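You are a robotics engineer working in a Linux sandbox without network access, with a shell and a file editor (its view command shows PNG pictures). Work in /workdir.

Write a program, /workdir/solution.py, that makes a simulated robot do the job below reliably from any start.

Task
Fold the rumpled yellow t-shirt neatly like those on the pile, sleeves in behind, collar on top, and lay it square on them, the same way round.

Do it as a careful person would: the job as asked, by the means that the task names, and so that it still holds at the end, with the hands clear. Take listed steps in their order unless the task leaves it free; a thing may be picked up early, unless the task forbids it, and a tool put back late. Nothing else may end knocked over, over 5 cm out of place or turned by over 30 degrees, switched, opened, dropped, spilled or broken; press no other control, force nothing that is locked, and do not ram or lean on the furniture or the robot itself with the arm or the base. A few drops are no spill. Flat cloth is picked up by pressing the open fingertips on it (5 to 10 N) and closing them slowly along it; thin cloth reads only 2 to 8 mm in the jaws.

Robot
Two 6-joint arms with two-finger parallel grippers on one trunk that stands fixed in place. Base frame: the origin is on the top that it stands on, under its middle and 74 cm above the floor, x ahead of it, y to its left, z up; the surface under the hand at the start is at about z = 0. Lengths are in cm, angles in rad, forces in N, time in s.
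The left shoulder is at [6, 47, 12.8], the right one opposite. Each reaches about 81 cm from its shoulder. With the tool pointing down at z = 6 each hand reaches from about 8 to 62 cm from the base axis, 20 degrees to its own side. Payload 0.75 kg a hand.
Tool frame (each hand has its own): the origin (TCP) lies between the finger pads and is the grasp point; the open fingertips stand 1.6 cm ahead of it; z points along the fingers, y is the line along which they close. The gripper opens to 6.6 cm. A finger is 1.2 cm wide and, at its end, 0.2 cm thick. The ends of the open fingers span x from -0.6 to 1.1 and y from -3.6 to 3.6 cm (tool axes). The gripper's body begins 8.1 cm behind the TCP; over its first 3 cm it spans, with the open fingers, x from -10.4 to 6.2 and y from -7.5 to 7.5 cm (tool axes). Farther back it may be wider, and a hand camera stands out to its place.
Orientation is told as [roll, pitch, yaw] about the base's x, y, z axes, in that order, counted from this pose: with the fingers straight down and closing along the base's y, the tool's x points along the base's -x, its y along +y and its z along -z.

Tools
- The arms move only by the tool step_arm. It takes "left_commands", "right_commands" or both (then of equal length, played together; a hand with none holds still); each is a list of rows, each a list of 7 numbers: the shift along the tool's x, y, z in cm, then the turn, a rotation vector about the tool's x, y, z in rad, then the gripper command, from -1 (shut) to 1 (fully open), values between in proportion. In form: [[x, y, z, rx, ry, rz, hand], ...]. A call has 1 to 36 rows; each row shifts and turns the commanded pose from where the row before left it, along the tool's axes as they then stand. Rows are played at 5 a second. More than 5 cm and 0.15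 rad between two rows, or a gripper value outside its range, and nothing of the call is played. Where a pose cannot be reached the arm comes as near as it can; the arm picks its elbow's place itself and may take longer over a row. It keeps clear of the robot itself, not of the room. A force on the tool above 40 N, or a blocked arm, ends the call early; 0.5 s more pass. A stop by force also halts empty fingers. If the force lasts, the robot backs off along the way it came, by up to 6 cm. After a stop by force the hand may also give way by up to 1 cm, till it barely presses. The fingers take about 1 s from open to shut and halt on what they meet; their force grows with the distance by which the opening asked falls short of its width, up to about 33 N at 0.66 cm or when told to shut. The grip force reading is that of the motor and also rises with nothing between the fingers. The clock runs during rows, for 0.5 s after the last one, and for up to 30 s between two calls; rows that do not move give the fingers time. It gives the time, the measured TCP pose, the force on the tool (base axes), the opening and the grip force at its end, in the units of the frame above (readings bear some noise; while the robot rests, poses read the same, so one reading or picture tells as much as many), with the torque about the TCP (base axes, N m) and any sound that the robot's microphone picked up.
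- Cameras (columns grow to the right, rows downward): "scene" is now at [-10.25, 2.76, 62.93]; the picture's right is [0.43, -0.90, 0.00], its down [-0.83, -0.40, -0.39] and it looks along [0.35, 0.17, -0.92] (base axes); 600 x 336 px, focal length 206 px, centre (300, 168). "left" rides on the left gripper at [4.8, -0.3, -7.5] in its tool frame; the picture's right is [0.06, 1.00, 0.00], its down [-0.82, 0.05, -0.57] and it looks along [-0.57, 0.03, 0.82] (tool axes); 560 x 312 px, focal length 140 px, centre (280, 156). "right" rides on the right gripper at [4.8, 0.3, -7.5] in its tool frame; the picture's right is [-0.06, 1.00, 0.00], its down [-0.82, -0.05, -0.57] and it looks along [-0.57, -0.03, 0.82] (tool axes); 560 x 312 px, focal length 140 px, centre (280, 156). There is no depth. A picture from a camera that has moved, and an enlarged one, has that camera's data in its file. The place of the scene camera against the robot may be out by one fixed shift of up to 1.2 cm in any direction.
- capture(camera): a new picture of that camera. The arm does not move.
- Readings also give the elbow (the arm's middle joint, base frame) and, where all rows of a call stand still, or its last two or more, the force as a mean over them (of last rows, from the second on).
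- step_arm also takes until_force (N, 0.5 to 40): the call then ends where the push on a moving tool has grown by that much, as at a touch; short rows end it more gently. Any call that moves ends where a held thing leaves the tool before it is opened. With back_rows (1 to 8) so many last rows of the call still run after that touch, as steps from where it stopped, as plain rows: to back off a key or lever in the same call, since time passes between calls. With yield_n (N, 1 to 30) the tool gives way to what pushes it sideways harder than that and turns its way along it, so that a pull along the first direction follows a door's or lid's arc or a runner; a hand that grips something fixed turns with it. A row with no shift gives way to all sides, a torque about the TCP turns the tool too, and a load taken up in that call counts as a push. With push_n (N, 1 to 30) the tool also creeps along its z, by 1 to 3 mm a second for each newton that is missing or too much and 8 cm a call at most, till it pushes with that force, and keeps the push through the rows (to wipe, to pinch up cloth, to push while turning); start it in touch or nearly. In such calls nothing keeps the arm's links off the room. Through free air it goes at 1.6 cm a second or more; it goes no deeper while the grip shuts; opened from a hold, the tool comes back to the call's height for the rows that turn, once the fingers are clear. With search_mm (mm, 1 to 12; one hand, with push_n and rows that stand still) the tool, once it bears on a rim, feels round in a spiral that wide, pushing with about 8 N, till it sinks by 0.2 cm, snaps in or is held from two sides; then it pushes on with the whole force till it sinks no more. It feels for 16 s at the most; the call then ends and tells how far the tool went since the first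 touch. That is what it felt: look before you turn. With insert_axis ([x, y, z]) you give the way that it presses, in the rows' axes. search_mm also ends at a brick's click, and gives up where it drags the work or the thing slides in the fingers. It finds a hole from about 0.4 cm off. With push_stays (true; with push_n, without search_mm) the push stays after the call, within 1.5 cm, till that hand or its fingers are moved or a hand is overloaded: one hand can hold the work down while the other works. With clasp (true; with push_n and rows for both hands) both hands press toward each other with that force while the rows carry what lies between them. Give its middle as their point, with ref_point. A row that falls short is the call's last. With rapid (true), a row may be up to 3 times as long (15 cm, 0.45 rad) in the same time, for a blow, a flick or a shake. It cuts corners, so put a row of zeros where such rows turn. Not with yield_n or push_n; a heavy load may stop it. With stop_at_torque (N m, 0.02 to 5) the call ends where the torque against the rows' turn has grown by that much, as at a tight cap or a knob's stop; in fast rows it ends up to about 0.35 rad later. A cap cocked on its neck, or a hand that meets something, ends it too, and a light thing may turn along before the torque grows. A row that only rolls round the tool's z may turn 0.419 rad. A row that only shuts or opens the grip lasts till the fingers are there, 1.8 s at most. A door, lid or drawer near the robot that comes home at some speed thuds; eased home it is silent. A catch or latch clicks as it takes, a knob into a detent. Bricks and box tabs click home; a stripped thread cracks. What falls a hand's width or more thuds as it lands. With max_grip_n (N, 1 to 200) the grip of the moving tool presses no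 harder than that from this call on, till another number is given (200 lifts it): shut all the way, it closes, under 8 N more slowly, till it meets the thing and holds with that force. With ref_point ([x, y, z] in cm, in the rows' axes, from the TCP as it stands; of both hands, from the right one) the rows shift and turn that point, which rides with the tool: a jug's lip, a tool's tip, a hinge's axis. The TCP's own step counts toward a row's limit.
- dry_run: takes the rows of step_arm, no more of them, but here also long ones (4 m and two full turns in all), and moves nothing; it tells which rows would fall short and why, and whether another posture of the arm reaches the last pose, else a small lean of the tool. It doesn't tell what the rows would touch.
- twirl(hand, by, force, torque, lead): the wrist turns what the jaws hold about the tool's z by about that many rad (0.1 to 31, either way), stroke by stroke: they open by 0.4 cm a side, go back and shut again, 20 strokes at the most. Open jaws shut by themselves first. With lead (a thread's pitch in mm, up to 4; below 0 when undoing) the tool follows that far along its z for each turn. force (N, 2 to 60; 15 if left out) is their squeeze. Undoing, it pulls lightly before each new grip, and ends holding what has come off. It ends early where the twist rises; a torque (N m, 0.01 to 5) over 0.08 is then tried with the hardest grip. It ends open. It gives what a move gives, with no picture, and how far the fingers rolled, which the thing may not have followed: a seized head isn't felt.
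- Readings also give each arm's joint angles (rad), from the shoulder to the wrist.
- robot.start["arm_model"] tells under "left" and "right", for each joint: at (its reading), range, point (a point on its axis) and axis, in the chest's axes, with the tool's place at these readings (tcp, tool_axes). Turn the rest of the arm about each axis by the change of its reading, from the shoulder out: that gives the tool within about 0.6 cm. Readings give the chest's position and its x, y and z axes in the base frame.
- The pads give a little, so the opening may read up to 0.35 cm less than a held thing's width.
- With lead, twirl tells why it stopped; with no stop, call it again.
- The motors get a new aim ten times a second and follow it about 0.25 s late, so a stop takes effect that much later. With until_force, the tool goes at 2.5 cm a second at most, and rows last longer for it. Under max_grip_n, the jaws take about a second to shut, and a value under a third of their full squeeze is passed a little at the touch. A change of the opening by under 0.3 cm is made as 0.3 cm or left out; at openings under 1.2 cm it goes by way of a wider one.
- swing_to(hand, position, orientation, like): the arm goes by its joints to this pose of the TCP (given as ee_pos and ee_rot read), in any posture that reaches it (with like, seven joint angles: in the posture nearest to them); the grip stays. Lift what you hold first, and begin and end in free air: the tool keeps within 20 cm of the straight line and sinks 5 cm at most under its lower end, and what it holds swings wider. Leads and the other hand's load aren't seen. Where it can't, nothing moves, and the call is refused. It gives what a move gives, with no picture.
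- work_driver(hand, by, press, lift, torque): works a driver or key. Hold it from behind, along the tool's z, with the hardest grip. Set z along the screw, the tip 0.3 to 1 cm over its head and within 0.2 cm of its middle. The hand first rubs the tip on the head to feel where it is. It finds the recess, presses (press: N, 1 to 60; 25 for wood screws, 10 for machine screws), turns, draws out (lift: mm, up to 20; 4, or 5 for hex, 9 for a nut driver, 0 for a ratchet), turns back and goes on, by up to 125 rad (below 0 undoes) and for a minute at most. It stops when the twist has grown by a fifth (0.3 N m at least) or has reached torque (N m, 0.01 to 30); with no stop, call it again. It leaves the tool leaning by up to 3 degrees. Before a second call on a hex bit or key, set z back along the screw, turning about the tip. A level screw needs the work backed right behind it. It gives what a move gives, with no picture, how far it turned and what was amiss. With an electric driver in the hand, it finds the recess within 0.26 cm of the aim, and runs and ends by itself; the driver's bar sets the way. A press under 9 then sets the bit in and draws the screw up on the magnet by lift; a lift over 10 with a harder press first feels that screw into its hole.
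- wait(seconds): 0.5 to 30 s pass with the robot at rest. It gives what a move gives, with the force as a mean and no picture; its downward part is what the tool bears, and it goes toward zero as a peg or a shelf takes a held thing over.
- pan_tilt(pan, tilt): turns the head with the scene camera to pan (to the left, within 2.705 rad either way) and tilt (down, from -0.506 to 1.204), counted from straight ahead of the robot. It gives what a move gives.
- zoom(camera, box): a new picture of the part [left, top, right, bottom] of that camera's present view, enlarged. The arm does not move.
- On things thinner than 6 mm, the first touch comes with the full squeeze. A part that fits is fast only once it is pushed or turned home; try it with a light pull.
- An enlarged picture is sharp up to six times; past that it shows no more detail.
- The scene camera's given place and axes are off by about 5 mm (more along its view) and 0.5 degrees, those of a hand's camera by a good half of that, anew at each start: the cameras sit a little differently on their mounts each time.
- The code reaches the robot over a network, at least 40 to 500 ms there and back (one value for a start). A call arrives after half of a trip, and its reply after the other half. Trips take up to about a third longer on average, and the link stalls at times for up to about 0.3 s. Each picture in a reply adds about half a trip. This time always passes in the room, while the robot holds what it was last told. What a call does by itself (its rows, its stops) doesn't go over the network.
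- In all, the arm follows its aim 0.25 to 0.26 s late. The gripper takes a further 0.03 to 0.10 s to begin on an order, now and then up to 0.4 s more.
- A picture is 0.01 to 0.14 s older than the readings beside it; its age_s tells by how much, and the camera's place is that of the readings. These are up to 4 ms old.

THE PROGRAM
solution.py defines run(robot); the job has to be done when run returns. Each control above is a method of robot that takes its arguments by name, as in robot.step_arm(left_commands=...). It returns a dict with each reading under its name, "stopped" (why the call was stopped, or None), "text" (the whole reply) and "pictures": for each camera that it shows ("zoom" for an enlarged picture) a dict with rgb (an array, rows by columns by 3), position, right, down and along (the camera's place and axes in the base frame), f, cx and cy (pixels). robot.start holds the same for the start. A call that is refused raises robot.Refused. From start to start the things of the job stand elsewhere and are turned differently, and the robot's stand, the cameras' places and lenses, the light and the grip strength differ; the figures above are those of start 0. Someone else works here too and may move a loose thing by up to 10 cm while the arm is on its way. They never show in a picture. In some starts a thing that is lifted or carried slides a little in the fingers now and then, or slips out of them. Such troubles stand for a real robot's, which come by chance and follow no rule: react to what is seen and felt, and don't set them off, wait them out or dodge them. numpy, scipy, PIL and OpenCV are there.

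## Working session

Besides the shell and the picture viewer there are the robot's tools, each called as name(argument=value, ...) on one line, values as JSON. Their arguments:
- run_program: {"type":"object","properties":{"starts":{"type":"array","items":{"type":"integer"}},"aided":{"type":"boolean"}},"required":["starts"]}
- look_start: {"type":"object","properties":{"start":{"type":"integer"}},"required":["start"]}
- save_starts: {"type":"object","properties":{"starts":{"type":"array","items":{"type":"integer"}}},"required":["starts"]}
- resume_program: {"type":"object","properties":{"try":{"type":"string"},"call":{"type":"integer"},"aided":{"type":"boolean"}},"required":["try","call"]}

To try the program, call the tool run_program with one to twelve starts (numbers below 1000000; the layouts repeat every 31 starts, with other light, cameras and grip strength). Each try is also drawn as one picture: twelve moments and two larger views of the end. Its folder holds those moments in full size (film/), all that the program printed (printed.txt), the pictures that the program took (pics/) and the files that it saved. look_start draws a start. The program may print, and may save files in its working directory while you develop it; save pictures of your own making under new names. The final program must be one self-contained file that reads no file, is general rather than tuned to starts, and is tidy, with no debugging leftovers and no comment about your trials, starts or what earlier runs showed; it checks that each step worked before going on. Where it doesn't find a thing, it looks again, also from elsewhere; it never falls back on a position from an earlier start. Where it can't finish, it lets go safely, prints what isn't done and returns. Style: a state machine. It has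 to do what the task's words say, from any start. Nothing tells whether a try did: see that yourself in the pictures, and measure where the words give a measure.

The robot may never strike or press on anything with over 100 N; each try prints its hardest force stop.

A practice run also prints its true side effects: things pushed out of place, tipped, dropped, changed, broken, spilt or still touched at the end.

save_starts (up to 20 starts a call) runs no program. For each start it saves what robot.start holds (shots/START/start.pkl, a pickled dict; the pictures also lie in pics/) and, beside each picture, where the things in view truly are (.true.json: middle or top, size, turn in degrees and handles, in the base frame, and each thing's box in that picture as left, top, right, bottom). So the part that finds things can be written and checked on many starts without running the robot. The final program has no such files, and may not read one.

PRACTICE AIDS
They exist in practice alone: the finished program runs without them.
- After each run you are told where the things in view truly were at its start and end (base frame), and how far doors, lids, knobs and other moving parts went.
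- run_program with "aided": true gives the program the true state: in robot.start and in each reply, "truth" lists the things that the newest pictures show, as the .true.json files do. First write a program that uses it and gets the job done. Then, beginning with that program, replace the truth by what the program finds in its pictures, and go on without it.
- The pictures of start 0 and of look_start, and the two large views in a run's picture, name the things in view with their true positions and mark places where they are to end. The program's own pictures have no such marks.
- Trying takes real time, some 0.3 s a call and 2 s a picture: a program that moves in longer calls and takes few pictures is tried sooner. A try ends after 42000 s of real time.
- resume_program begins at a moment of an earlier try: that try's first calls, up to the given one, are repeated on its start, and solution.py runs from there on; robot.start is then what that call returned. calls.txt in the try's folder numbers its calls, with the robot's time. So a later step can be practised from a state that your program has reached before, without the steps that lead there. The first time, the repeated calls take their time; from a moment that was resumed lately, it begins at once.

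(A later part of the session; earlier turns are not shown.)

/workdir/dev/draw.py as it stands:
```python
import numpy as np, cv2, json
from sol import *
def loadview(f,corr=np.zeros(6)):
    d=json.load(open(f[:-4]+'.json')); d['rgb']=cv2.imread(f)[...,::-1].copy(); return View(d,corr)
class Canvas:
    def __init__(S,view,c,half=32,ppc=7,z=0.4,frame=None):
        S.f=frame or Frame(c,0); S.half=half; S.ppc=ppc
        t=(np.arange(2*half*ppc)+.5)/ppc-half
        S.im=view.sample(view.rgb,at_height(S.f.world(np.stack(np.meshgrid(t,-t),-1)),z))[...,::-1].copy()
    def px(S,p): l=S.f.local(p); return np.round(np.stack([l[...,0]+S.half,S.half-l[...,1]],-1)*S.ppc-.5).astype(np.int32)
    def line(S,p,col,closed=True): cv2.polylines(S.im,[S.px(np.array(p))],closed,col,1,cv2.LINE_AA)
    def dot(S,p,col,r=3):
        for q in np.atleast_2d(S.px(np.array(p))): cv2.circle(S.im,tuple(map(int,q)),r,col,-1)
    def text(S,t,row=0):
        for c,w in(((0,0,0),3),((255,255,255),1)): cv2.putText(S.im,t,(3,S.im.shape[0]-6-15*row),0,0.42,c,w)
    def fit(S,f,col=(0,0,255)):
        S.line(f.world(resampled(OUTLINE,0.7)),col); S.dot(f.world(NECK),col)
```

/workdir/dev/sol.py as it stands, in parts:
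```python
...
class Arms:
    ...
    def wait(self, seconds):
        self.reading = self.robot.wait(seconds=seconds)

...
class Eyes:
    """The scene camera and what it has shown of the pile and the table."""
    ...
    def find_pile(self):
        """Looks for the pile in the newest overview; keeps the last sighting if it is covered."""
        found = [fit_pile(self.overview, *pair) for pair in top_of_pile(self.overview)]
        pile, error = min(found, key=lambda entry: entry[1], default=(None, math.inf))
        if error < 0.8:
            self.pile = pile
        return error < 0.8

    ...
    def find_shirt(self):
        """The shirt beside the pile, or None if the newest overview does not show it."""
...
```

```bash
cd /workdir; cat dev/exp7.py; cat dev/mkset.py dev/t_fit.py dev/sheet.py dev/build.py
```

```text
import sys,os,re,time,pickle,traceback; sys.path.insert(0,'/workdir/dev')
from draw import *
np.set_printoptions(precision=1,suppress=True,linewidth=200)
class Spy:
    def __init__(S,r): S.r=r; S.start=r.start; S.Refused=r.Refused; S.n=0; S.truth=r.start.get('truth'); S.t=0
    def __getattr__(S,k):
        f=getattr(S.r,k)
        def g(**a):
            o=f(**a); S.n+=1; S.t=o.get('time',S.t)
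            if o.get('truth') : S.truth=o['truth']
            if o.get('stopped'): print('   STOP',S.n,o['stopped'],flush=True)
            return o
        return g
def rz(a): return turn(a*UP)
class X:
    def __init__(S,robot,V):
        S.r=Spy(robot); S.V=V; S.arms=Arms(S.r); S.eyes=Eyes(S.r); S.hands=Hands(S.arms); S.t0=time.time(); S.k=0
    def note(S,tag,sides=SIDES):
        a=S.arms; o=f'[{S.r.n}] {S.r.t:.0f}s/{time.time()-S.t0:.0f} {tag}'
        for s in sides: o+=f" | {s[0]} {a.place(s)} e={a.place(s)-a.aim[s][0]} F={np.array(a.reading[s+'_ft_force'])} w={a.width(s)}"
        print(o,flush=True)
    def T(S):
        for t in S.r.truth or []:
            if t['name']=='yellow t-shirt': return t
    def save(S,tag,im): S.k+=1; cv2.imwrite(f'd{S.k:02d}_{tag}.png',im)
    def look(S,tag,park=True,fit=False):
        if park: S.hands.park()
        S.eyes.capture(); S.eyes.find_pile(); S.sight=s=S.eyes.find_shirt(); t=S.T()
        print(f'[{S.r.n}] {S.r.t:.0f}s look {tag} area={s.silhouette.area:.0f}',t and (t['own_corners'],t['neck'],t['lies_open'],t['top_z']),flush=True)
        C=Canvas(s.view,s.silhouette.centre); txt=''
        if fit:
            S.fits=fit_pattern(s.silhouette); f=S.fits[0]; C.fit(f); txt=' '.join(f"{'F' if g.crease is None else 'c'}{g.rigid_error:.2f}" for g in S.fits); print('   fits',txt,flush=True)
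        C.text(f'{tag} {txt}'); S.save(tag,C.im); return s
    def snap(S,tag):
        S.save(tag,S.eyes.capture().rgb[:,130:470,::-1].copy())
    def calibrate(S):
        e=S.eyes; e.turn_head(); S.hands.go(Hands.REST,dict.fromkeys(SIDES,0.0)); bg=e.capture(); L=[]
        for x,y,t in ((18,28,.6),(45,25,.1)):
            S.hands.go({s:outward(s,(x,y*SIGN[s],11),t) for s in SIDES})
            for s in SIDES:
                tip,R=S.arms.pose(s); p=e.enlarge(tip,7); m=fingertip_pixel(View(p),bg,tip,R)
                if m is not None: L.append((p,tip,m))
        e.correction,err=camera_correction(L); print('cal',len(L),e.correction[:3],err)
        S.hands.park(); e.table=Table(e.capture())
    def best_hand(S,pts,closing,**k):
        return min(((*stance(s,pts,closing,S.eyes.pile,**k),s) for s in SIDES),key=lambda t:t[0])
    def pinch(S,poses,opening,tag):
        for k in range(2):
            held=S.hands.pinch(poses,opening+k,6.+3*k); S.note('pinch '+tag,list(poses))
            if len(held)==len(poses): return True
            S.hands.let_go(list(poses))
        return False
    def regrasp(S,n):
        sil=S.sight.silhouette; a=S.arms; e=S.eyes
        tips=sorted(tips_of(sil),key=lambda t:-(t[2]+0.15*np.linalg.norm(t[0]-sil.centre)))
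        p,inw,_=tips[n//2%len(tips)]; g=at_height(p+2.5*inw,0.5)
        c,(R,),s=S.best_hand([g],heading(inw)+math.pi/2,strictness=1); o=OTHER[s]
        c,F=best_frame(e,lattice((-5,0,5),np.arange(-48,1,6)),[((s,),(0,0),0),((o,),(0,-44),0),((o,),(0,-30),0),((s,),(0,-44),45)],SIGN[s]*math.pi/2+np.radians(np.arange(-45,46,15)))
        if not S.pinch({s:(g,R)},4.5,'tip'): return
        up=at_height(g,38); R2=outward(s,F.world((0,-10)),0.2)[1]
        a.move({s:[(at_height(g,10),R),(up,outward(s,up,0.5)[1])]}); S.note('up',[s])
        S.hands.lay(F,{s:(0,0)},{s:R2},46,0,speed=4,end_height=6); S.note('trail',[s])
        sil=S.look('trail',False).silhouette; l=F.local(sil.outline); tip=sil.outline[l[:,1].argmin()]
        near=sil.grid.points()[sil.mask]; near=near[np.linalg.norm(near-tip,axis=1)<4]; inw=unit(near.mean(0)-tip); g=at_height(tip+2.2*inw,0.3)
        c,(R,)=stance(o,[g],heading(inw)+math.pi/2,e.pile,strictness=2)
        if not S.pinch({o:(g,R)},3.5,'low'): S.hands.let_go([s]); return
        d=np.linalg.norm(a.place(s)-g); print('   d',d)
        best=None
        for k in (1,-1):
            sp={sd:(-k*SIGN[sd]*d/2,0) for sd in SIDES}
            c,G=best_frame(e,lattice(np.linspace(-d/2,d/2,7),(-28,-21,-14,-7,0)),[((sd,),sp[sd],0) for sd in SIDES]+[((sd,),(sp[sd][0],-34),30) for sd in SIDES]+[((sd,),(0,-24),0) for sd in SIDES],np.radians(np.arange(-45,46,15))+(k<0)*math.pi)
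            if best is None or c<best[0]: best=(c,G,k)
        c,G,k=best; ax={sd:outward(sd,G.world((-k*SIGN[sd]*d/2,-10)),0.25)[1] for sd in SIDES}
        at=lambda dd,sd:(at_height(G.world((-k*SIGN[sd]*dd/2,-35)),33),ax[sd])
        a.move({sd:[(at_height(a.place(sd),14),None),at(d-6,sd),at(d-2,sd)] for sd in SIDES}); f0=None
        for dd in d+np.arange(-2,7,1.5):
            a.move({sd:[at(dd,sd)] for sd in SIDES}); w=unit(a.place('left')-a.place('right'))
            f=(np.array(a.reading['right_ft_force'])@w,-np.array(a.reading['left_ft_force'])@w); f0=f0 or sum(f)/2
            print(f"   stretch cmd={dd:.1f} meas={np.linalg.norm(a.place('left')-a.place('right')):.1f} f={f[0]:.1f},{f[1]:.1f} w={a.width('left')},{a.width('right')}",flush=True)
            if sum(f)/2-f0>9: dd-=1.5; break
        S.snap('stretch'); sp={sd:(-k*SIGN[sd]*dd/2,0) for sd in SIDES}
        S.hands.lay(G,sp,ax,31,4,speed=3.5); S.note('laid'); S.hands.let_go(SIDES)
    def spread(S,fit,pair,length):
        a=S.arms; e=S.eyes; V=S.V; P=fit.world(pair); vv=fit.world(pair+(0,0.3))-P; best=None
        for order in ((0,1),(1,0)):
            r=[stance(s,[at_height(P[i],.3)],heading(vv[i])+V['sh_close'],e.pile,partners=[P[1-i]],strictness=2) for s,i in zip(SIDES,order)]
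            c=r[0][0]+r[1][0]+(P[order[1]][1]-P[order[0]][1])*.3
            if best is None or c<best[0]: best=(c,order,r)
        c,order,r=best; poses={s:(at_height(P[i],.3),r[j][1][0]) for j,(s,i) in enumerate(zip(SIDES,order))}
        op=V['sh_open']; line=unit(P[order[0]]-P[order[1]])
        d=np.linalg.norm(pair[0]-pair[1])-sum(max(.5,abs(R[:2,1]@line)*op/2-.4) for _,R in poses.values())+V['sh_extra']
        fp=np.vstack([resampled(OUTLINE,4),lattice((-8,0,8),(10,20,30))]); pts=lattice((22,-22),(31,)).tolist()+lattice((14,-14),(2,)).tolist(); v0=pair[0][1]
        if v0<20: fp=fp*(1,-1)+(0,44); pts=np.array(pts)*(1,-1)+(0,44); v0=44-v0
        best=None
        for k in (1,-1):
            re_=[((sd,),(-k*SIGN[sd]*d/2,v_),h) for sd in SIDES for v_,h in((v0,0),(-3,40))]+[(SIDES,q,0) for q in pts]+[(('right',),(0,22),0)]
            c,G=best_frame(e,fp,re_,np.radians(np.arange(-45,46,7.5))+(k<0)*math.pi); c-=5*(k==V['dirs'][S.nl%len(V['dirs'])])
            if best is None or c<best[0]: best=(c,G,k)
        c,G,k=best; S.nl+=1
        if not S.pinch(poses,op,'pair'): return
        D=wrapped(heading(-k*G.u)-heading(line)); ax={s:rz(D)@R for s,(_,R) in poses.items()}
        for s in SIDES:
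            z=ax[s][:,2]; ax[s]=turn(unit(np.cross(z,-UP))*math.acos(np.clip(-z[2],-1,1)))@ax[s]
        mid=P.mean(0); print('   d',d,'turn',np.degrees(D),'k',k)
        a.move({s:[(at_height(poses[s][0],6),None),(at_height(mid+SIGN[s]*line*d/2,26),None)] for s in SIDES})
        sp={s:(-k*SIGN[s]*d/2,v0) for s in SIDES}
        a.move({s:[(at_height(G.world((sp[s][0],v0-length-V['drag'])),length+3),ax[s])] for s in SIDES}); S.note('hang')
        e.turn_head(0,0.75); S.snap('hang'); e.turn_head()
        S.hands.lay(G,sp,ax,length,V['drag'],speed=V['lay_speed']); S.note('laid')
        S.release({s:at_height(G.world(sp[s]),1.2) for s in SIDES},op)
    def release(S,goals,op):
        S.arms.settle(goals)
        if S.V['unpleat']:
            a=S.arms; a.play({s:[(a.aim[s][0]-UP*(a.place(s)[2]-g[2]+1.1),a.aim[s][1],w) for w in (0,0,0,op/2,op,op)] for s,g in goals.items()}); S.note('unpleat',list(goals))
        S.hands.let_go(list(goals),op)
    def fold(S,items,op,rise,tag,lean):
        # items: (pick xy, crease frame point, fold direction, closing angle)
        a=S.arms; out={}; two=len(items)==2; opts=[]
        def plan(s,it,other):
            p,cp,n,cl=it; half=(cp-p)@n; q=p+2*half*n
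            k=dict(leans=[-n*lean*0,-n*lean]) ; 
            if other is not None: k['partners']=[other[0],other[0]+2*((other[1]-other[0])@other[2])*other[2]]
            c,(R1,R2)=stance(s,[at_height(p,.3),at_height(q,1.5)],cl,S.eyes.pile,**k)
            eff=max(.6,abs(R1[:2,1]@n)*op/2-.3); q=q-n*(eff+.6)
            return c,(at_height(p,.3),R1),(at_height(q,1.6),R2)
        if two: opts=[{s:plan(s,items[i],items[1-i]) for s,i in zip(SIDES,o)} for o in((0,1),(1,0))]
        else: opts=[{s:plan(s,items[0],None)} for s in SIDES]
        b=min(opts,key=lambda o:sum(v[0] for v in o.values())); cost=sum(v[0] for v in b.values()); print('   fold',tag,'cost %.1f'%cost,{s:(round(math.degrees(heading(v[1][1][:,1]))),round(math.degrees(math.acos(min(1,-v[1][1][2,2])))),round(math.degrees(math.acos(min(1,-v[2][1][2,2]))))) for s,v in b.items()},flush=True)
        if two and cost>14: return None
        S.hands.park([s for s in SIDES if s not in b])
        if not S.pinch({s:v[1] for s,v in b.items()},op,tag): return False
        S.hands.fold_over({s:v[2] for s,v in b.items()},rise); S.note('over',list(b)); S.snap(tag+'_held')
        S.release({s:v[2][0] for s,v in b.items()},op); return True
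    def corner_near(S,p,lim=5):
        t=[x for x in tips_of(S.sight.silhouette) if x[2]>.7]; q=min(t,key=lambda x:np.linalg.norm(x[0]-p))[0]
        return q if np.linalg.norm(q-p)<lim else p
    def folds(S,fit):
        V=S.V; F=fit.frame; W=V['W']
        for g in (1,-1):
            n=-g*F.u; cp=F.world((g*W,20)); sl=np.array(V['sleeve'])*(g,1)
            hem=lambda c:(c+F.world(np.array(V['hem'])*(g,1))-F.origin,cp,n,F.angle+V['hem_close'])
            I={'s':(fit.world(sl),cp,n,F.angle+V['sl_close'])}; c0=fit.world((g*15.3,0)); c0=S.corner_near(c0,3); I['h']=hem(c0)
            order=V['order']
            if order=='2':
                if S.fold([I['s'],I['h']],V['op'],V['rise'],f'both{g}',V['lean']) is None: order='sh'
                else: S.look(f'side{g}')
            if order!='2':
                for k in order:
                    if k=='h': I['h']=hem(S.corner_near(c0))
                    S.fold([I[k]],V['op'],V['rise'],f'{k}{g}',V['lean']); S.look(f'{k}{g}')
        l=F.local(S.sight.silhouette.outline); mid=l[np.abs(l[:,0])<6,1]; lo,hi=np.percentile(mid,15),mid.max(); print('   strip',lo,hi,np.percentile(l[:,0],[3,97]))
        cp=F.world((0,hi-22.3)); h=V['half']
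        r=None
        if h[0]=='2': r=S.fold([(F.world((g*h[1],lo+h[2])),cp,F.v,F.angle+h[3]) for g in(1,-1)],4,V['rise'],'half2',V['lean'])
        if r is None: S.fold([(F.world((0,lo+h[2])),cp,F.v,F.angle+h[3])],5,V['rise'],'half1',V['lean'])
        S.look('packet'); return F
    def transfer(S,F):
        a=S.arms; e=S.eyes; kind,inset,op,cl,drag=S.V['tr']; s='right'
        l=F.local(S.sight.silhouette.outline); u0=np.percentile(l[:,0],[10,90]).mean(); mid=l[np.abs(l[:,0]-u0)<5,1]; lo,hi=np.percentile(mid,15),np.percentile(mid,85); print('   packet',lo,hi,np.percentile(l[:,0],[10,90]))
        Pf=e.pile.frame; D=wrapped(Pf.angle-F.angle-math.pi); L=hi-lo
        if kind=='fold': g=F.world((u0,lo+inset)); G=Frame(Pf.world((0,-L/2+1.5)),Pf.angle+math.pi)
        else: g=F.world((u0,hi-inset)); G=Frame(Pf.world((0,L/2-1.5)),Pf.angle)
        g=at_height(g,.5); q=at_height(G.origin,8); best=None
        for DD in (D,D-2*math.pi*np.sign(D)):
            yaws=bearing(s,g)+YAWS; Y,T=[x.ravel() for x in np.meshgrid(yaws,TILTS)]
            c=6*wrapped(Y+math.pi/2-F.angle-cl,math.pi)**2+2*T**2+pose_costs(s,g,tool_axes(Y,T),Pile(Frame((99,99),0)))+pose_costs(s,q,tool_axes(Y+DD,T),e.pile)+50*excess(np.abs(Y+DD-bearing(s,q))-2.7)+.2*abs(DD)
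            i=c.argmin()
            if best is None or c[i]<best[0]: best=(c[i],Y[i],T[i],DD)
        c,y,t,DD=best; print('   transfer',c,np.degrees([y,t,DD]),flush=True)
        if not S.pinch({s:(g,tool_axes(y,t))},op,'packet'): return
        st=at_height(G.world((0,-L-drag)),L+8)
        a.move({s:[(at_height(g,3),None)]},speed=1.5); S.note('lift3',[s])
        away=F.v*(1 if kind=='fold' else -1); top=at_height(g[:2]+away*8,L+8)
        a.move({s:[(at_height(g[:2]+away*3,12),None),(top,None)]},speed=2.5); S.note('lifted',[s]); S.snap('lifted')
        a.move({s:[(top+(st-top)*k,tool_axes(y+DD*k,t)) for k in np.linspace(0,1,7)[1:]]},speed=3); S.snap('above')
        S.hands.lay(G,{s:(0,0)},{s:tool_axes(y+DD,t)},L-2,drag+2,speed=2,end_height=2.5,base=6.2); S.note('onpile',[s]); S.snap('onpile')
        a.settle({s:at_height(G.origin,8.4)}); S.hands.let_go([s],op); S.hands.park(); e.capture()
        v=e.close_up(at_height(Pf.origin,7),17); C=Canvas(v,Pf.origin,20,11,7.5,Pf); C.line(e.pile.corners()[:4],(0,0,255)); S.save('end',C.im); print('END',S.T(),flush=True)
    def run(S):
        S.calibrate(); S.nl=0; n=0; V=S.V
        for loop in range(6):
            S.look(f'L{loop}',fit=loop>0)
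            if loop:
                flat=[f for f in S.fits if f.crease is None][0]; f=S.fits[0]
                if flat.rigid_error<V["ok"]+.4*(S.nl>1) and S.nl>=V['minlay']: S.transfer(S.folds(flat)); return
                if flat.rigid_error<f.rigid_error+.3: f=flat
                sh=np.array(V['sh'])*[(1,1),(-1,1)]; hm=np.array([(13.3,2),(-13.3,2)])
                if f.rigid_error<1.45:
                    if all(f.lies_single(p,1.5) for p in sh): S.spread(f,sh,39.5); continue
                    if all(f.lies_single(p,1.5) for p in hm): S.spread(f,hm,42); continue
            S.regrasp(n); n+=1
H=math.pi/2
BASE=dict(sh=(11.5,38.8),sh_close=0,sh_open=3.5,sh_extra=.3,dirs=(-1,1),drag=5,lay_speed=3,unpleat=0,ok=.9,minlay=1,W=9.3,sleeve=(21.3,31.8),sl_close=0,hem=(-1.3,2.1),hem_close=0,order='sh',op=3.5,rise=.65,lean=.5,half=('1',0,1.6,H),tr=('fold',1.5,6,0,2))
VAR={12:dict(order='2',half=('2',7.5,1.6,H)),13:dict(unpleat=1,tr=('fold',3,5,0,2)),14:dict(order='hs',tr=('fold',1.5,6.5,H,2)),16:dict(order='2',unpleat=1,half=('2',7,2.3,0),tr=('collar',1.5,6,0,2)),
 17:dict(sh=(12.5,38.3),minlay=2,sleeve=(20,30),half=('1',0,2.8,0)),5:dict(dirs=(1,-1),minlay=2,hem=(-2,1.6),hem_close=H,sl_close=H,tr=('fold',0.5,6.5,0,2)),19:dict(dirs=(1,-1),order='2',W=8.6,lean=0,half=('2',7.5,1.6,H),tr=('collar',3,6,H,2)),
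 25:dict(sh_close=H,drag=9,order='hs',W=8.6,unpleat=1,tr=('fold',1.5,6,0,6)),2:dict(sh=(10,39.6),lay_speed=4.5,hem=(-.8,1.6),hem_close=H,rise=.45),30:dict(drag=2,sleeve=(19,34),op=2.6,sh_open=2.6,tr=('fold',2.5,6.5,H,5)),
 43:dict(dirs=(1,-1),order='2',rise=.9,lean=.8,half=('2',9,1.6,H),tr=('fold',2.5,6.5,0,0)),44:dict(sh=(14.5,37),order='hs',lean=0,op=4.5,half=('1',0,2.8,0),tr=('collar',0.5,6.5,0,2))}
def run(robot):
    sys.stdout=open('log.txt','w'); no=int(re.findall(r'start(\d+)',os.getcwd())[-1])
    try: X(robot,{**BASE,**VAR.get(no,{})}).run()
    except Exception: traceback.print_exc(file=sys.stdout)
    sys.stdout.flush()
import sys,re,glob,pickle,os; sys.path.insert(0,'/workdir/dev')
from draw import *
out=[]
for d in sorted(glob.glob(f'/workdir/runs/{sys.argv[1]}_start*')):
    L=open(d+'/log.txt').read().split('\n'); c=np.zeros(6); c[:3]=[float(x) for x in re.findall(r'\[(.*)\]',L[0])[0].split()][:3]
    sc=sorted(glob.glob(d+'/pics/*scene.png')); zs=sorted(glob.glob(d+'/pics/*zoom.png')); num=lambda f:int(os.path.basename(f)[:3])
    for l in L:
        m=re.match(r'\[(\d+)\] \d+s look (L\d+) area=\d+ (.*)',l)
        if not m: continue
        n=int(m[1]); z=[f for f in zs if num(f)==n][0]; s=[f for f in sc if num(f)<n][-1]
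        E=Eyes(None); E.correction=c; E.overview=loadview(s,c); E.find_pile(); E.close_up=lambda *a:loadview(z,c)
        out.append((d.split('start')[1]+m[2],E.find_shirt(),eval(m[3]),E.pile))
pickle.dump(out,open(f'/workdir/dev/set{sys.argv[1]}.pkl','wb')); print(len(out))
import sys,pickle,time; sys.path.insert(0,'/workdir/dev')
from draw import *
np.set_printoptions(precision=2,suppress=True)
S=pickle.load(open('dev/set007.pkl','rb')); R=[]
for name,sight,T,pile in S:
    sil=sight.silhouette; t0=time.time(); fits=fit_pattern(sil) if sil.area>450 else []; t1=time.time(); b=Body(sil); R.append((fits,b))
    if b.error<1.6: print(name,f'area {sil.area:.0f} err {b.error:.2f} hem {np.abs(b.gaps[:11]).max():.1f} fl {np.abs(b.gaps[11:27]).max():.1f} top {np.abs(b.gaps[27:]).max():.1f}',b.strain,f'{t1-t0:.1f} {time.time()-t1:.1f}')
pickle.dump(R,open('dev/fits007.pkl','wb'))
import sys,glob,cv2,numpy as np,re
sys.path.insert(0,'/workdir/dev')
from mont import mont
# sheet.py run starts(comma) regex cols width
run,starts,pat,cols,w=sys.argv[1],sys.argv[2].split(','),sys.argv[3],int(sys.argv[4]),int(sys.argv[5])
ims=[];lab=[]
for s in starts:
    for f in sorted(glob.glob(f'/workdir/runs/{run}_start{s}/d[0-9]*.png')):
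        n=f.split('/')[-1][1:-4]
        if re.search(pat,n): im=cv2.imread(f); ims.append(cv2.resize(im,(w,w),interpolation=cv2.INTER_AREA)); lab.append(f'{s}:{n}')
cv2.imwrite('/workdir/view/a.png',mont(ims,cols,None,lab)); print(len(ims))
import glob
s=''.join(open(f).read() for f in sorted(glob.glob('/workdir/src/*.py')))
open('/workdir/dev/sol.py','w').write(s)
```

```bash
cd /workdir; cat dev/draw.py dev/mont.py dev/fake.py; cat /tmp/ft/t.py; head -40 runs/007_start12/calls.txt | cut -c1-200; head -30 runs/007_start12/log.txt | cut -c1-250; cat runs/007_start12/pics/014_zoom.json; cat solution.py
```

```text
import numpy as np, cv2, json
from sol import *
def loadview(f,corr=np.zeros(6)):
    d=json.load(open(f[:-4]+'.json')); d['rgb']=cv2.imread(f)[...,::-1].copy(); return View(d,corr)
class Canvas:
    def __init__(S,view,c,half=32,ppc=7,z=0.4,frame=None):
        S.f=frame or Frame(c,0); S.half=half; S.ppc=ppc
        t=(np.arange(2*half*ppc)+.5)/ppc-half
        S.im=view.sample(view.rgb,at_height(S.f.world(np.stack(np.meshgrid(t,-t),-1)),z))[...,::-1].copy()
    def px(S,p): l=S.f.local(p); return np.round(np.stack([l[...,0]+S.half,S.half-l[...,1]],-1)*S.ppc-.5).astype(np.int32)
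    def line(S,p,col,closed=True): cv2.polylines(S.im,[S.px(np.array(p))],closed,col,1,cv2.LINE_AA)
    def dot(S,p,col,r=3):
        for q in np.atleast_2d(S.px(np.array(p))): cv2.circle(S.im,tuple(map(int,q)),r,col,-1)
    def text(S,t,row=0):
        for c,w in(((0,0,0),3),((255,255,255),1)): cv2.putText(S.im,t,(3,S.im.shape[0]-6-15*row),0,0.42,c,w)
    def fit(S,f,col=(0,0,255)):
        S.line(f.world(resampled(OUTLINE,0.7)),col); S.dot(f.world(NECK),col)
import sys,cv2,numpy as np
def mont(ims,cols,w=None,labels=None):
    if w: ims=[cv2.resize(i,(w,int(round(i.shape[0]*w/i.shape[1]))),interpolation=cv2.INTER_AREA if i.shape[1]>w else cv2.INTER_CUBIC) for i in ims]
    H=max(i.shape[0] for i in ims);W=max(i.shape[1] for i in ims)
    rows=(len(ims)+cols-1)//cols
    out=np.zeros((rows*H,cols*W,3),np.uint8)
    for k,i in enumerate(ims):
        r,c=divmod(k,cols)
        out[r*H:r*H+i.shape[0],c*W:c*W+i.shape[1]]=i
        if labels:
            cv2.putText(out,str(labels[k]),(c*W+3,r*H+14),0,0.45,(0,0,0),3)
            cv2.putText(out,str(labels[k]),(c*W+3,r*H+14),0,0.45,(255,255,255),1)
    return out
if __name__=='__main__':
    out,cols,w=sys.argv[1],int(sys.argv[2]),int(sys.argv[3])
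    fs=sys.argv[4:]
    cv2.imwrite(out,mont([cv2.imread(f) for f in fs],cols,w,[f[-28:] for f in fs]))
# kinematic stand-in robot for smoke tests: replays given pictures
import sys,pickle,numpy as np,cv2,json; sys.path.insert(0,'/workdir/dev')
from sol import *
class Fake:
    class Refused(Exception): pass
    def __init__(S,s,shape=None):
        S.start=pickle.load(open(f'/workdir/shots/{s}/start.pkl','rb')); S.D=pickle.load(open(f'/workdir/runs/006_start{s}/D.pkl','rb')); S.R={k:v for k,v in S.start.items() if k!='pictures'}; S.t=0; S.shape=shape; S.maxspan=0
    def out(S,**k): return {**S.R,'time':S.t,'stopped':None,**k}
    def pan_tilt(S,pan,tilt): return S.out()
    def wait(S,seconds): return S.out()
    def pic(S):
        p=dict(S.D['scene']); im=p['rgb'].copy()
        if S.shape is not None:
            v=View(p); m=patches(yellow(im)); pile=max(top_of_pile(v),key=lambda q:q[1].area)[1].centre; pp=v.pixel(at_height(pile,6.2)).astype(int)
            for q in m:
                if not q[pp[1],pp[0]]: im[widened(q,5)]=im[110,300]
            cv2.fillPoly(im,[v.pixel(at_height(S.shape,.5)).astype(np.int32)],(220,170,50))
        p['rgb']=im; return p
    def capture(S,camera): return S.out(pictures={'scene':S.pic()})
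    def zoom(S,camera,box):
        p=S.pic(); k=min(600/(box[2]-box[0]),336/(box[3]-box[1])); c=np.array([box[0]+box[2],box[1]+box[3]])/2; t=np.array([300,168])-k*c
        p['rgb']=cv2.warpAffine(p['rgb'],np.array([[k,0,t[0]],[0,k,t[1]]]),(600,336)); p['f']*=k; p['cx']=p['cx']*k+t[0]; p['cy']=p['cy']*k+t[1]
        return S.out(pictures={'zoom':p})
    def step_arm(S,**k):
        for s in SIDES:
            rows=k.get(s+'_commands')
            if not rows: continue
            assert len(rows)<=36
            p=np.array(S.R[s+'_ee_pos'],float); R=Rotation.from_euler('xyz',S.R[s+'_ee_rot']).as_matrix()@TOOL_DOWN
            for r in rows:
                assert np.linalg.norm(r[:3])<=5 and np.linalg.norm(r[3:6])<=.15,r
                p=p+R@r[:3]; R=R@turn(r[3:6]); sp,b=arm_posture(s,p+R@FINGERTIP,R); assert sp<59,(s,p,sp)
            S.R[s+'_ee_pos']=p.tolist(); S.R[s+'_ee_rot']=Rotation.from_matrix(R@TOOL_DOWN).as_euler('xyz').tolist(); S.R[s+'_grip_width']=max(.3,(rows[-1][6]+1)*3.3); n=len(rows)
        S.t+=n*.2+.7; return S.out()
import sys; sys.path.insert(0,'/workdir/dev')
from fake import *; import exp7
from exp7 import *
exp7.camera_correction=lambda L:(np.zeros(6),0)
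for no in (12,16,5):
    r=Fake(13); x=X(r,{**BASE,**VAR[no]}); x.calibrate(); x.nl=0; x.look('a')
    if no==12: x.regrasp(0)
    r.shape=Frame((52,8),2.8).world(OUTLINE); x.look('b',fit=True); f=[f for f in x.fits if f.crease is None][0]
    if no==12: x.spread(f,np.array(BASE['sh'])*[(1,1),(-1,1)],39.5)
    x.transfer(x.folds(f))
1 1.6 s pan_tilt
2 2.7 s step_arm
3 2.9 s capture
4 5.5 s step_arm
5 5.7 s zoom
6 6.2 s zoom
7 8.5 s step_arm
8 8.7 s zoom
9 9.0 s zoom
10 11.3 s step_arm
11 11.5 s capture
12 11.9 s capture
13 12.2 s zoom
14 15.5 s step_arm
15 16.4 s step_arm
16 24.7 s step_arm
17 27.2 s step_arm
18 30.7 s step_arm
19 35.2 s step_arm
20 35.4 s capture
21 35.8 s zoom
22 40.3 s step_arm
23 48.2 s step_arm
24 51.4 s step_arm
25 52.3 s step_arm
26 53.3 s step_arm
27 54.2 s step_arm
28 55.1 s step_arm
29 56.0 s step_arm
30 56.9 s step_arm
31 57.1 s capture
32 58.5 s step_arm
33 62.1 s step_arm
34 64.0 s step_arm
35 65.1 s step_arm
36 68.2 s step_arm
37 68.4 s capture
38 68.8 s zoom
39 75.4 s step_arm
40 76.3 s step_arm
cal 4 [ 0.7 -0.7  0.2] 0.20503370238548788
[13] 11s look L0 area=360 ([[18.6, 19.3, 0.1], [17.7, 26.0, 0.1], [17.1, 30.1, 0.5], [20.4, 11.3, 0.1]], [21.7, 31.2, 0.1], 0.24, 7.3)
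[16] 25s/251 pinch tip | l [19.4 32.1  0.3] e=[ 0.6 -0.2  0.6] F=[ 0.1 -2.4  8.9] w=0.44
[17] 27s/307 up | l [19.4 32.4 37.9] e=[ 0.   0.1 -0.1] F=[ 0.1  2.  -5.2] w=0.41
[19] 35s/459 trail | l [ 3.  27.5  6.3] e=[ 0.5 -0.   0.3] F=[-0.3 -3.8  0.9] w=0.37
[21] 35s look trail area=434 ([[24.2, -2.8, 0.3], [25.0, 2.3, 0.2], [12.6, 19.2, 0.1], [20.1, 13.9, 0.1]], [3.6, 26.5, 5.9], 0.28, 8.1)
[23] 48s/802 pinch low | r [23.7 -0.9  0. ] e=[0.4 0.  0.6] F=[2.6 4.3 7.9] w=0.44
   d 35.50456271541565
   stretch cmd=33.5 meas=33.0 f=7.4,-2.7 w=0.37,0.41
   stretch cmd=35.0 meas=34.2 f=8.4,4.4 w=0.37,0.41
   stretch cmd=36.5 meas=35.8 f=7.1,5.2 w=0.37,0.41
   stretch cmd=38.0 meas=37.3 f=7.4,6.0 w=0.37,0.41
   stretch cmd=39.5 meas=38.9 f=7.0,4.3 w=0.37,0.41
   stretch cmd=41.0 meas=40.3 f=7.2,5.6 w=0.37,0.41
[33] 62s/1071 laid | l [32.1 34.   1.8] e=[-0.2  0.1  0.3] F=[-5.5  1.1  0.5] w=0.37 | r [42.1 -6.3  1.5] e=[-0.7 -0.7 -0. ] F=[-6.9 -7.   1. ] w=0.41
[38] 68s look L1 area=951 ([[48.2, -7.0, 1.0], [20.1, -2.8, 0.2], [16.2, 29.9, 0.1], [29.4, 13.6, 0.1]], [33.7, 34.1, 0.2], 0.61, 3.6)
   fits c0.71 c0.71 c0.90 c1.77 F2.47
[41] 84s/1363 pinch tip | r [47.4 -3.6  0. ] e=[0.2 0.  0.6] F=[3.2 1.7 9.3] w=0.44
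[42] 87s/1422 up | r [47.6 -4.3 35.6] e=[ 0.1  0.4 -2.4] F=[ 3.   2.2 -1.7] w=0.37
[44] 95s/1651 trail | r [  1.8 -28.5   5.5] e=[ 0.3 -0.2 -0.5] F=[0.2 5.  1. ] w=0.26
[46] 95s look trail area=504 ([[0.9, -30.8, 7.5], [7.8, -13.5, 0.2], [22.7, 0.1, 0.1], [17.1, -8.5, 0.2]], [14.9, 11.4, 2.1], 0.34, 7.6)
[49] 104s/1945 pinch low | l [12.5 13.4  0.5] e=[ 0.6 -0.1  0.6] F=[-0.7 -0.9  9.5] w=0.37
   d 43.93663817324506
   stretch cmd=41.9 meas=41.9 f=-5.5,0.7 w=0.33,0.26
   stretch cmd=43.4 meas=42.9 f=7.6,2.8 w=0.33,0.26
   stretch cmd=44.9 meas=44.2 f=7.2,4.2 w=0.33,0.26
   stretch cmd=46.4 meas=45.6 f=8.7,5.8 w=0.33,0.26
[57] 115s/2296 laid | l [31.7 37.3  2. ] e=[-0.  -0.   0.5] F=[-5.4  0.   0. ] w=0.33 | r [42.8 -6.3  1.3] e=[-0.5 -0.2 -0.2] F=[-7.2 -6.6  0.8] w=0.26
[62] 121s look L2 area=888 ([[46.1, -7.8, 1.8], [20.4, 1.8, 0.2], [22.8, 34.7, 0.1], [28.8, 15.1, 0.2]], [34.5, 36.9, 0.5], 0.57, 3.5)
   fits c0.45 c0.45 c0.45 c0.45 F2.72
{"position": [-9.85, -0.0, 62.77], "right": [-0.0003, -1.0, 0.0], "down": [-0.932, 0.0003, -0.3624], "along": [0.3624, -0.0001, -0.932], "f": 888.0, "cx": 594.4, "cy": 170.9, "age_s": 0.089}import sys; sys.path.insert(0,'/workdir/dev')
from exp7 import run
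```

```bash
cd /workdir; python dev/sheet.py 007 12,16 'L[3-9]|s1|h1|both|side|half|packet|end' 6 300; cat dev/layouts.py
```

```text
21
import json,numpy as np,cv2,sys
sys.path.insert(0,'/workdir/dev')
from lib import *
def layout(s):
    T={}
    for c in ('scene','left','right'):
        for th in json.load(open(f'/workdir/shots/{s}/pics/000_{c}.true.json'))['things']: T[th['name']+str(round(th['centre'][2]))]=th
    p=[t for t in T.values() if t['name'].startswith('folded')]
    pile=(p[0]['centre'][:2],p[0]['yaw']) if p else ([2.0,21.5],75.)
    far={1:35,3:40,10:40,18:35,23:40}.get(s)
    box=None
    if far is None:
        b=[t for t in T.values() if t['name'].startswith('lunch')]; w=[t for t in T.values() if t['name'].startswith('water')]
        box=np.array(b[0]['centre'][:2]) if b else np.array(w[0]['centre'][:2])+[0,142] if w else np.array([53,52.])
        far=round(box[0])+12
    return pile,far,box
def clearance(s,P):
    (pc,yaw),far,box=layout(s)
    def rect(c,a,h):
        d=P-np.array(c); l=np.stack([d@[np.cos(a),np.sin(a)],d@[-np.sin(a),np.cos(a)]],-1); q=np.abs(l)-h
        return np.linalg.norm(np.maximum(q,0),axis=-1)+np.minimum(q.max(-1),0)
    d=np.minimum(rect(pc,np.radians(yaw),[9.7,11.7]),np.linalg.norm(P,axis=-1)-5)
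    for y in(47,-47): d=np.minimum(d,np.minimum(np.linalg.norm(P-[6,y],axis=-1)-10.5,rect([-5,y],0,[8,7])))
    if box is not None: d=np.minimum(d,rect(box,np.radians(-78),[10.5,7]))
    return d,np.minimum(far-P[...,0],P[...,0]-(far-70))
if __name__=='__main__':
    body=np.array([(u,v) for u in(-15.3,15.3) for v in np.linspace(0,38,9)]+[(u,v) for u in np.linspace(-10,10,5) for v in (0,22,43)])
    slv=np.array([(k*u,v) for k in(-1,1) for u,v in((24.5,33),(18.8,24.5),(19,36.5),(21.6,28.8))])
    X,Y,A=np.meshgrid(np.arange(0,50,1.5),np.arange(-40,40,1.5),np.radians(np.arange(-180,180,6)),indexing='ij'); X,Y,A=X.ravel(),Y.ravel(),A.ravel()
    V=np.stack([np.cos(A),np.sin(A)],-1);U=np.stack([np.sin(A),-np.cos(A)],-1)
    def W(q): q=np.array(q,float); return np.stack([X,Y],-1)[:,None]+q[None,:,:1]*U[:,None]+(q[None,:,1:]-22)*V[:,None]
    def r(side,q): return np.linalg.norm(W(q)-SH[side][:2],axis=-1)
    far=np.cos(A)>0; k=np.where(far,1,-1)
    lay=np.where(far,np.maximum(r('left',[(-12,39),(-12,0)]).max(1),r('right',[(12,39),(12,0)]).max(1)),np.maximum(r('left',[(12,39),(12,0)]).max(1),r('right',[(-12,39),(-12,0)]).max(1)))
    two=0
    for g in(-1,1):
        a=[(g*23,32),(-g*4,32)];b=[(g*14,1.5),(g*5,1.5)]
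        two=np.maximum(two,np.minimum(np.maximum(r('left',a).max(1),r('right',b).max(1)),np.maximum(r('left',b).max(1),r('right',a).max(1))))
    for s in (1,3,10,18,23,19,21,28,29):
        ob,eb=clearance(s,W(body)); lo=np.stack([np.abs(-X*U[:,0]-Y*U[:,1])-15.3,np.abs(-X*V[:,0]-Y*V[:,1])-21.5],-1); ob=np.minimum(ob,(np.linalg.norm(np.maximum(lo,0),axis=1)+np.minimum(lo.max(1),0)-5)[:,None]); os_,es=clearance(s,W(slv))
        c=np.minimum(np.minimum(ob.min(1),eb.min(1)),np.minimum(os_.min(1),es.min(1)+2))
        o=f'{s:2d} '
        for nm,m in(('far',far),('near',~far)):
            for t,rr in(('1h',lay),('2h',np.maximum(lay,two-2))):
                sc=np.where(m,np.minimum(c,(70-rr)/1.5),-99); i=sc.argmax()
                o+=f'| {nm}{t} {sc[i]:5.1f} ({X[i]:3.0f},{Y[i]:3.0f},{np.degrees(A[i]):4.0f}) '
        print(o)
```

View /workdir/view/a.png

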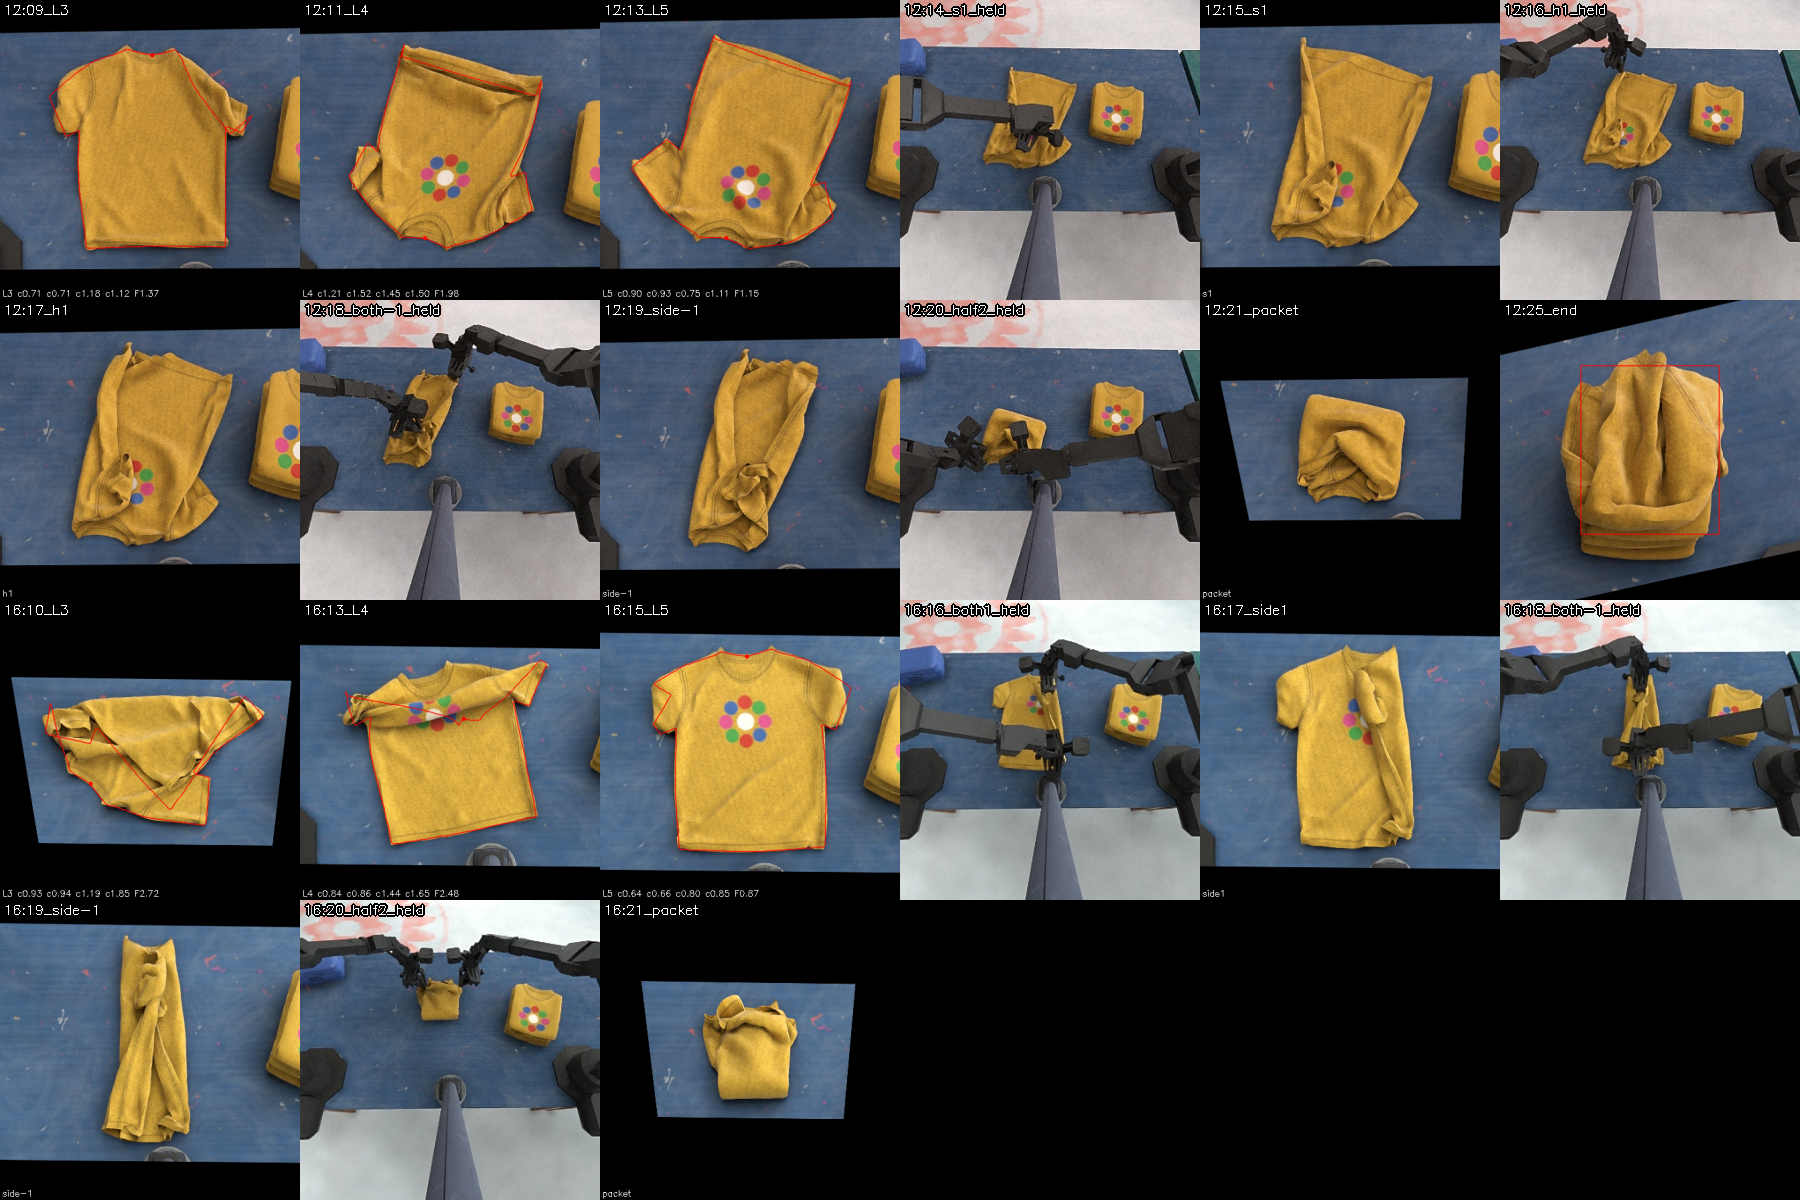

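```bash
cd /workdir; cat > solution.py <<'E'
import time,os
def run(robot):
    t=time.time(); robot.wait(seconds=15); print('T',os.getcwd(),round(t%10000),round(time.time()%10000), list(robot.start.keys())[-6:], list(robot.start.get('pictures',{}).keys()))
E
cat > dev/mkset.py <<'E'
import sys,re,glob,pickle,os; sys.path.insert(0,'/workdir/dev')
from draw import *
def pics_by_call(d):
    calls=[l.split() for l in open(d+'/calls.txt') if l.strip()]; calls=[int(c[0]) for c in calls if c[-1] in('capture','zoom')]
    fs=[f for f in sorted(glob.glob(d+'/pics/*.png')) if not os.path.basename(f).startswith('000')]
    assert len(fs)==len(calls),(d,len(fs),len(calls)); return dict(zip(calls,fs))
if __name__=='__main__':
  out=[]
  for d in sorted(glob.glob(f'/workdir/runs/{sys.argv[1]}_start*')):
    L=open(d+'/log.txt').read().split('\n'); c=np.zeros(6); c[:3]=[float(x) for x in re.findall(r'\[(.*)\]',L[0])[0].split()][:3]
    P=pics_by_call(d)
    for l in L:
        m=re.match(r'\[(\d+)\] \d+s look (\w+) area=\d+ (.*)',l)
        if not m or not re.match(r'L\d',m[2]): continue
        n=int(m[1]); z=P[n]; s=P[n-1]
        E=Eyes(None); E.correction=c; E.overview=loadview(s,c); E.find_pile(); E.close_up=lambda *a:loadview(z,c)
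        out.append((d.split('start')[1]+m[2],E.find_shirt(),eval(m[3]),E.pile))
  pickle.dump(out,open(f'/workdir/dev/set{sys.argv[1]}.pkl','wb')); print(len(out))
E
python dev/build.py; python dev/mkset.py 007; grep -h "look L" runs/007_start1[26]/log.txt | cut -c1-40
```

```text
61
[13] 11s look L0 area=360 ([[18.6, 19.3,
[38] 68s look L1 area=951 ([[48.2, -7.0,
[62] 121s look L2 area=888 ([[46.1, -7.8
[78] 162s look L3 area=1344 ([[9.4, -6.8
[94] 196s look L4 area=1242 ([[45.3, -10
[110] 236s look L5 area=1342 ([[43.5, -1
[13] 11s look L0 area=364 ([[17.9, 5.2, 
[39] 66s look L1 area=745 ([[28.0, -18.1
[64] 117s look L2 area=709 ([[40.5, -14.
[88] 172s look L3 area=832 ([[24.2, 1.7,
[113] 230s look L4 area=1164 ([[6.2, 19.
[130] 276s look L5 area=1433 ([[10.0, 16
```

resume_program(try="007_start12", call=3)

```text
start 12: the program ran to its end; ended at 19 s after 1 calls; force stops 0; side effects: none; picture: runs/008_start12/film.png
truly, at the start (base frame, cm): yellow t-shirt middle [17.2, 20.6, 2.6], its own corners (two of the hem, then the upper outer ends) [[18.6, 19.3, 0.1], [17.7, 26.0, 0.1], [17.1, 30.1, 0.5], [20.4, 11.3, 0.1]], the middle of its top edge [21.7, 31.2, 0.1], 24% lying open; folded yellow t-shirt middle [30.0, -26.0, 5.2], turned -102.0 degrees; folded yellow t-shirt middle [30.6, -26.3, 3.1], turned -101.0 degrees; folded yellow t-shirt middle [29.9, -26.6, 1.0], turned -104.0 degrees; lunch box lid middle [52.7, 61.9, 6.7], turned to -0.0 degrees (shut 0.0, open 105.0); water bottle middle [53.0, -80.0, 10.7], turned -78.0 degrees; lunch box middle [53.0, 62.0, 2.2], turned -78.0 degrees
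truly, at the end (base frame, cm): yellow t-shirt middle [17.2, 20.6, 2.6], its own corners (two of the hem, then the upper outer ends) [[18.6, 19.3, 0.1], [17.7, 26.0, 0.1], [17.1, 30.1, 0.5], [20.4, 11.3, 0.1]], the middle of its top edge [21.7, 31.2, 0.1], 24% lying open; folded yellow t-shirt middle [30.0, -26.0, 5.2], turned -102.0 degrees; lunch box lid middle [52.7, 61.9, 6.7], turned to -0.0 degrees (shut 0.0, open 105.0); folded yellow t-shirt middle [30.6, -26.3, 3.1], turned -101.0 degrees; folded yellow t-shirt middle [29.9, -26.6, 1.0], turned -104.0 degrees; lunch box middle [53.0, 62.0, 2.2], turned -78.0 degrees; lid middle [53.0, -80.0, 21.0], turned -78.0 degrees; water bottle middle [53.0, -80.0, 10.7], turned -78.0 degrees
truly, parts that move: lunch box lid turns from 0 (shut) to 105 (open) degrees: -0 at the start, -0 to -0 on the way, -0 at the end
T /workdir/runs/008_start12 5263 5278 ['chest position', 'chest axes', 'head pan, tilt', 'taken', 'pictures', 'arm_model'] ['scene']
```

resume_program(try="007_start16", call=3)

```text
start 16: the program ran to its end; ended at 19 s after 1 calls; force stops 0; side effects: none; picture: runs/009_start16/film.png
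truly, at the start (base frame, cm): yellow t-shirt middle [16.3, 6.2, 2.6], its own corners (two of the hem, then the upper outer ends) [[17.9, 5.2, 0.1], [15.6, 11.5, 0.1], [14.1, 15.4, 0.5], [21.5, -2.2, 0.1]], the middle of its top edge [18.3, 17.5, 0.1], 24% lying open; folded yellow t-shirt middle [29.3, -32.1, 5.2], turned -109.0 degrees; folded yellow t-shirt middle [29.8, -32.0, 3.1], turned -108.0 degrees; folded yellow t-shirt middle [29.1, -32.2, 1.0], turned -111.0 degrees; water bottle middle [53.0, -85.0, 10.7], turned -78.0 degrees
truly, at the end (base frame, cm): yellow t-shirt middle [16.3, 6.2, 2.6], its own corners (two of the hem, then the upper outer ends) [[17.9, 5.2, 0.1], [15.6, 11.5, 0.1], [14.1, 15.4, 0.5], [21.5, -2.2, 0.1]], the middle of its top edge [18.3, 17.5, 0.1], 24% lying open; folded yellow t-shirt middle [29.3, -32.1, 5.2], turned -109.0 degrees; folded yellow t-shirt middle [29.8, -32.0, 3.1], turned -108.0 degrees; lunch box lid middle [52.7, 56.9, 6.7], turned to -0.0 degrees (shut 0.0, open 105.0); folded yellow t-shirt middle [29.1, -32.2, 1.0], turned -111.0 degrees; lunch box middle [53.0, 57.0, 2.2], turned -78.0 degrees; lid middle [53.0, -85.0, 21.0], turned -78.0 degrees
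truly, parts that move: lunch box lid turns from 0 (shut) to 105 (open) degrees: -0 at the start, -0 to -0 on the way, -0 at the end
T /workdir/runs/009_start16 5306 5321 ['chest position', 'chest axes', 'head pan, tilt', 'taken', 'pictures', 'arm_model'] ['scene']
```

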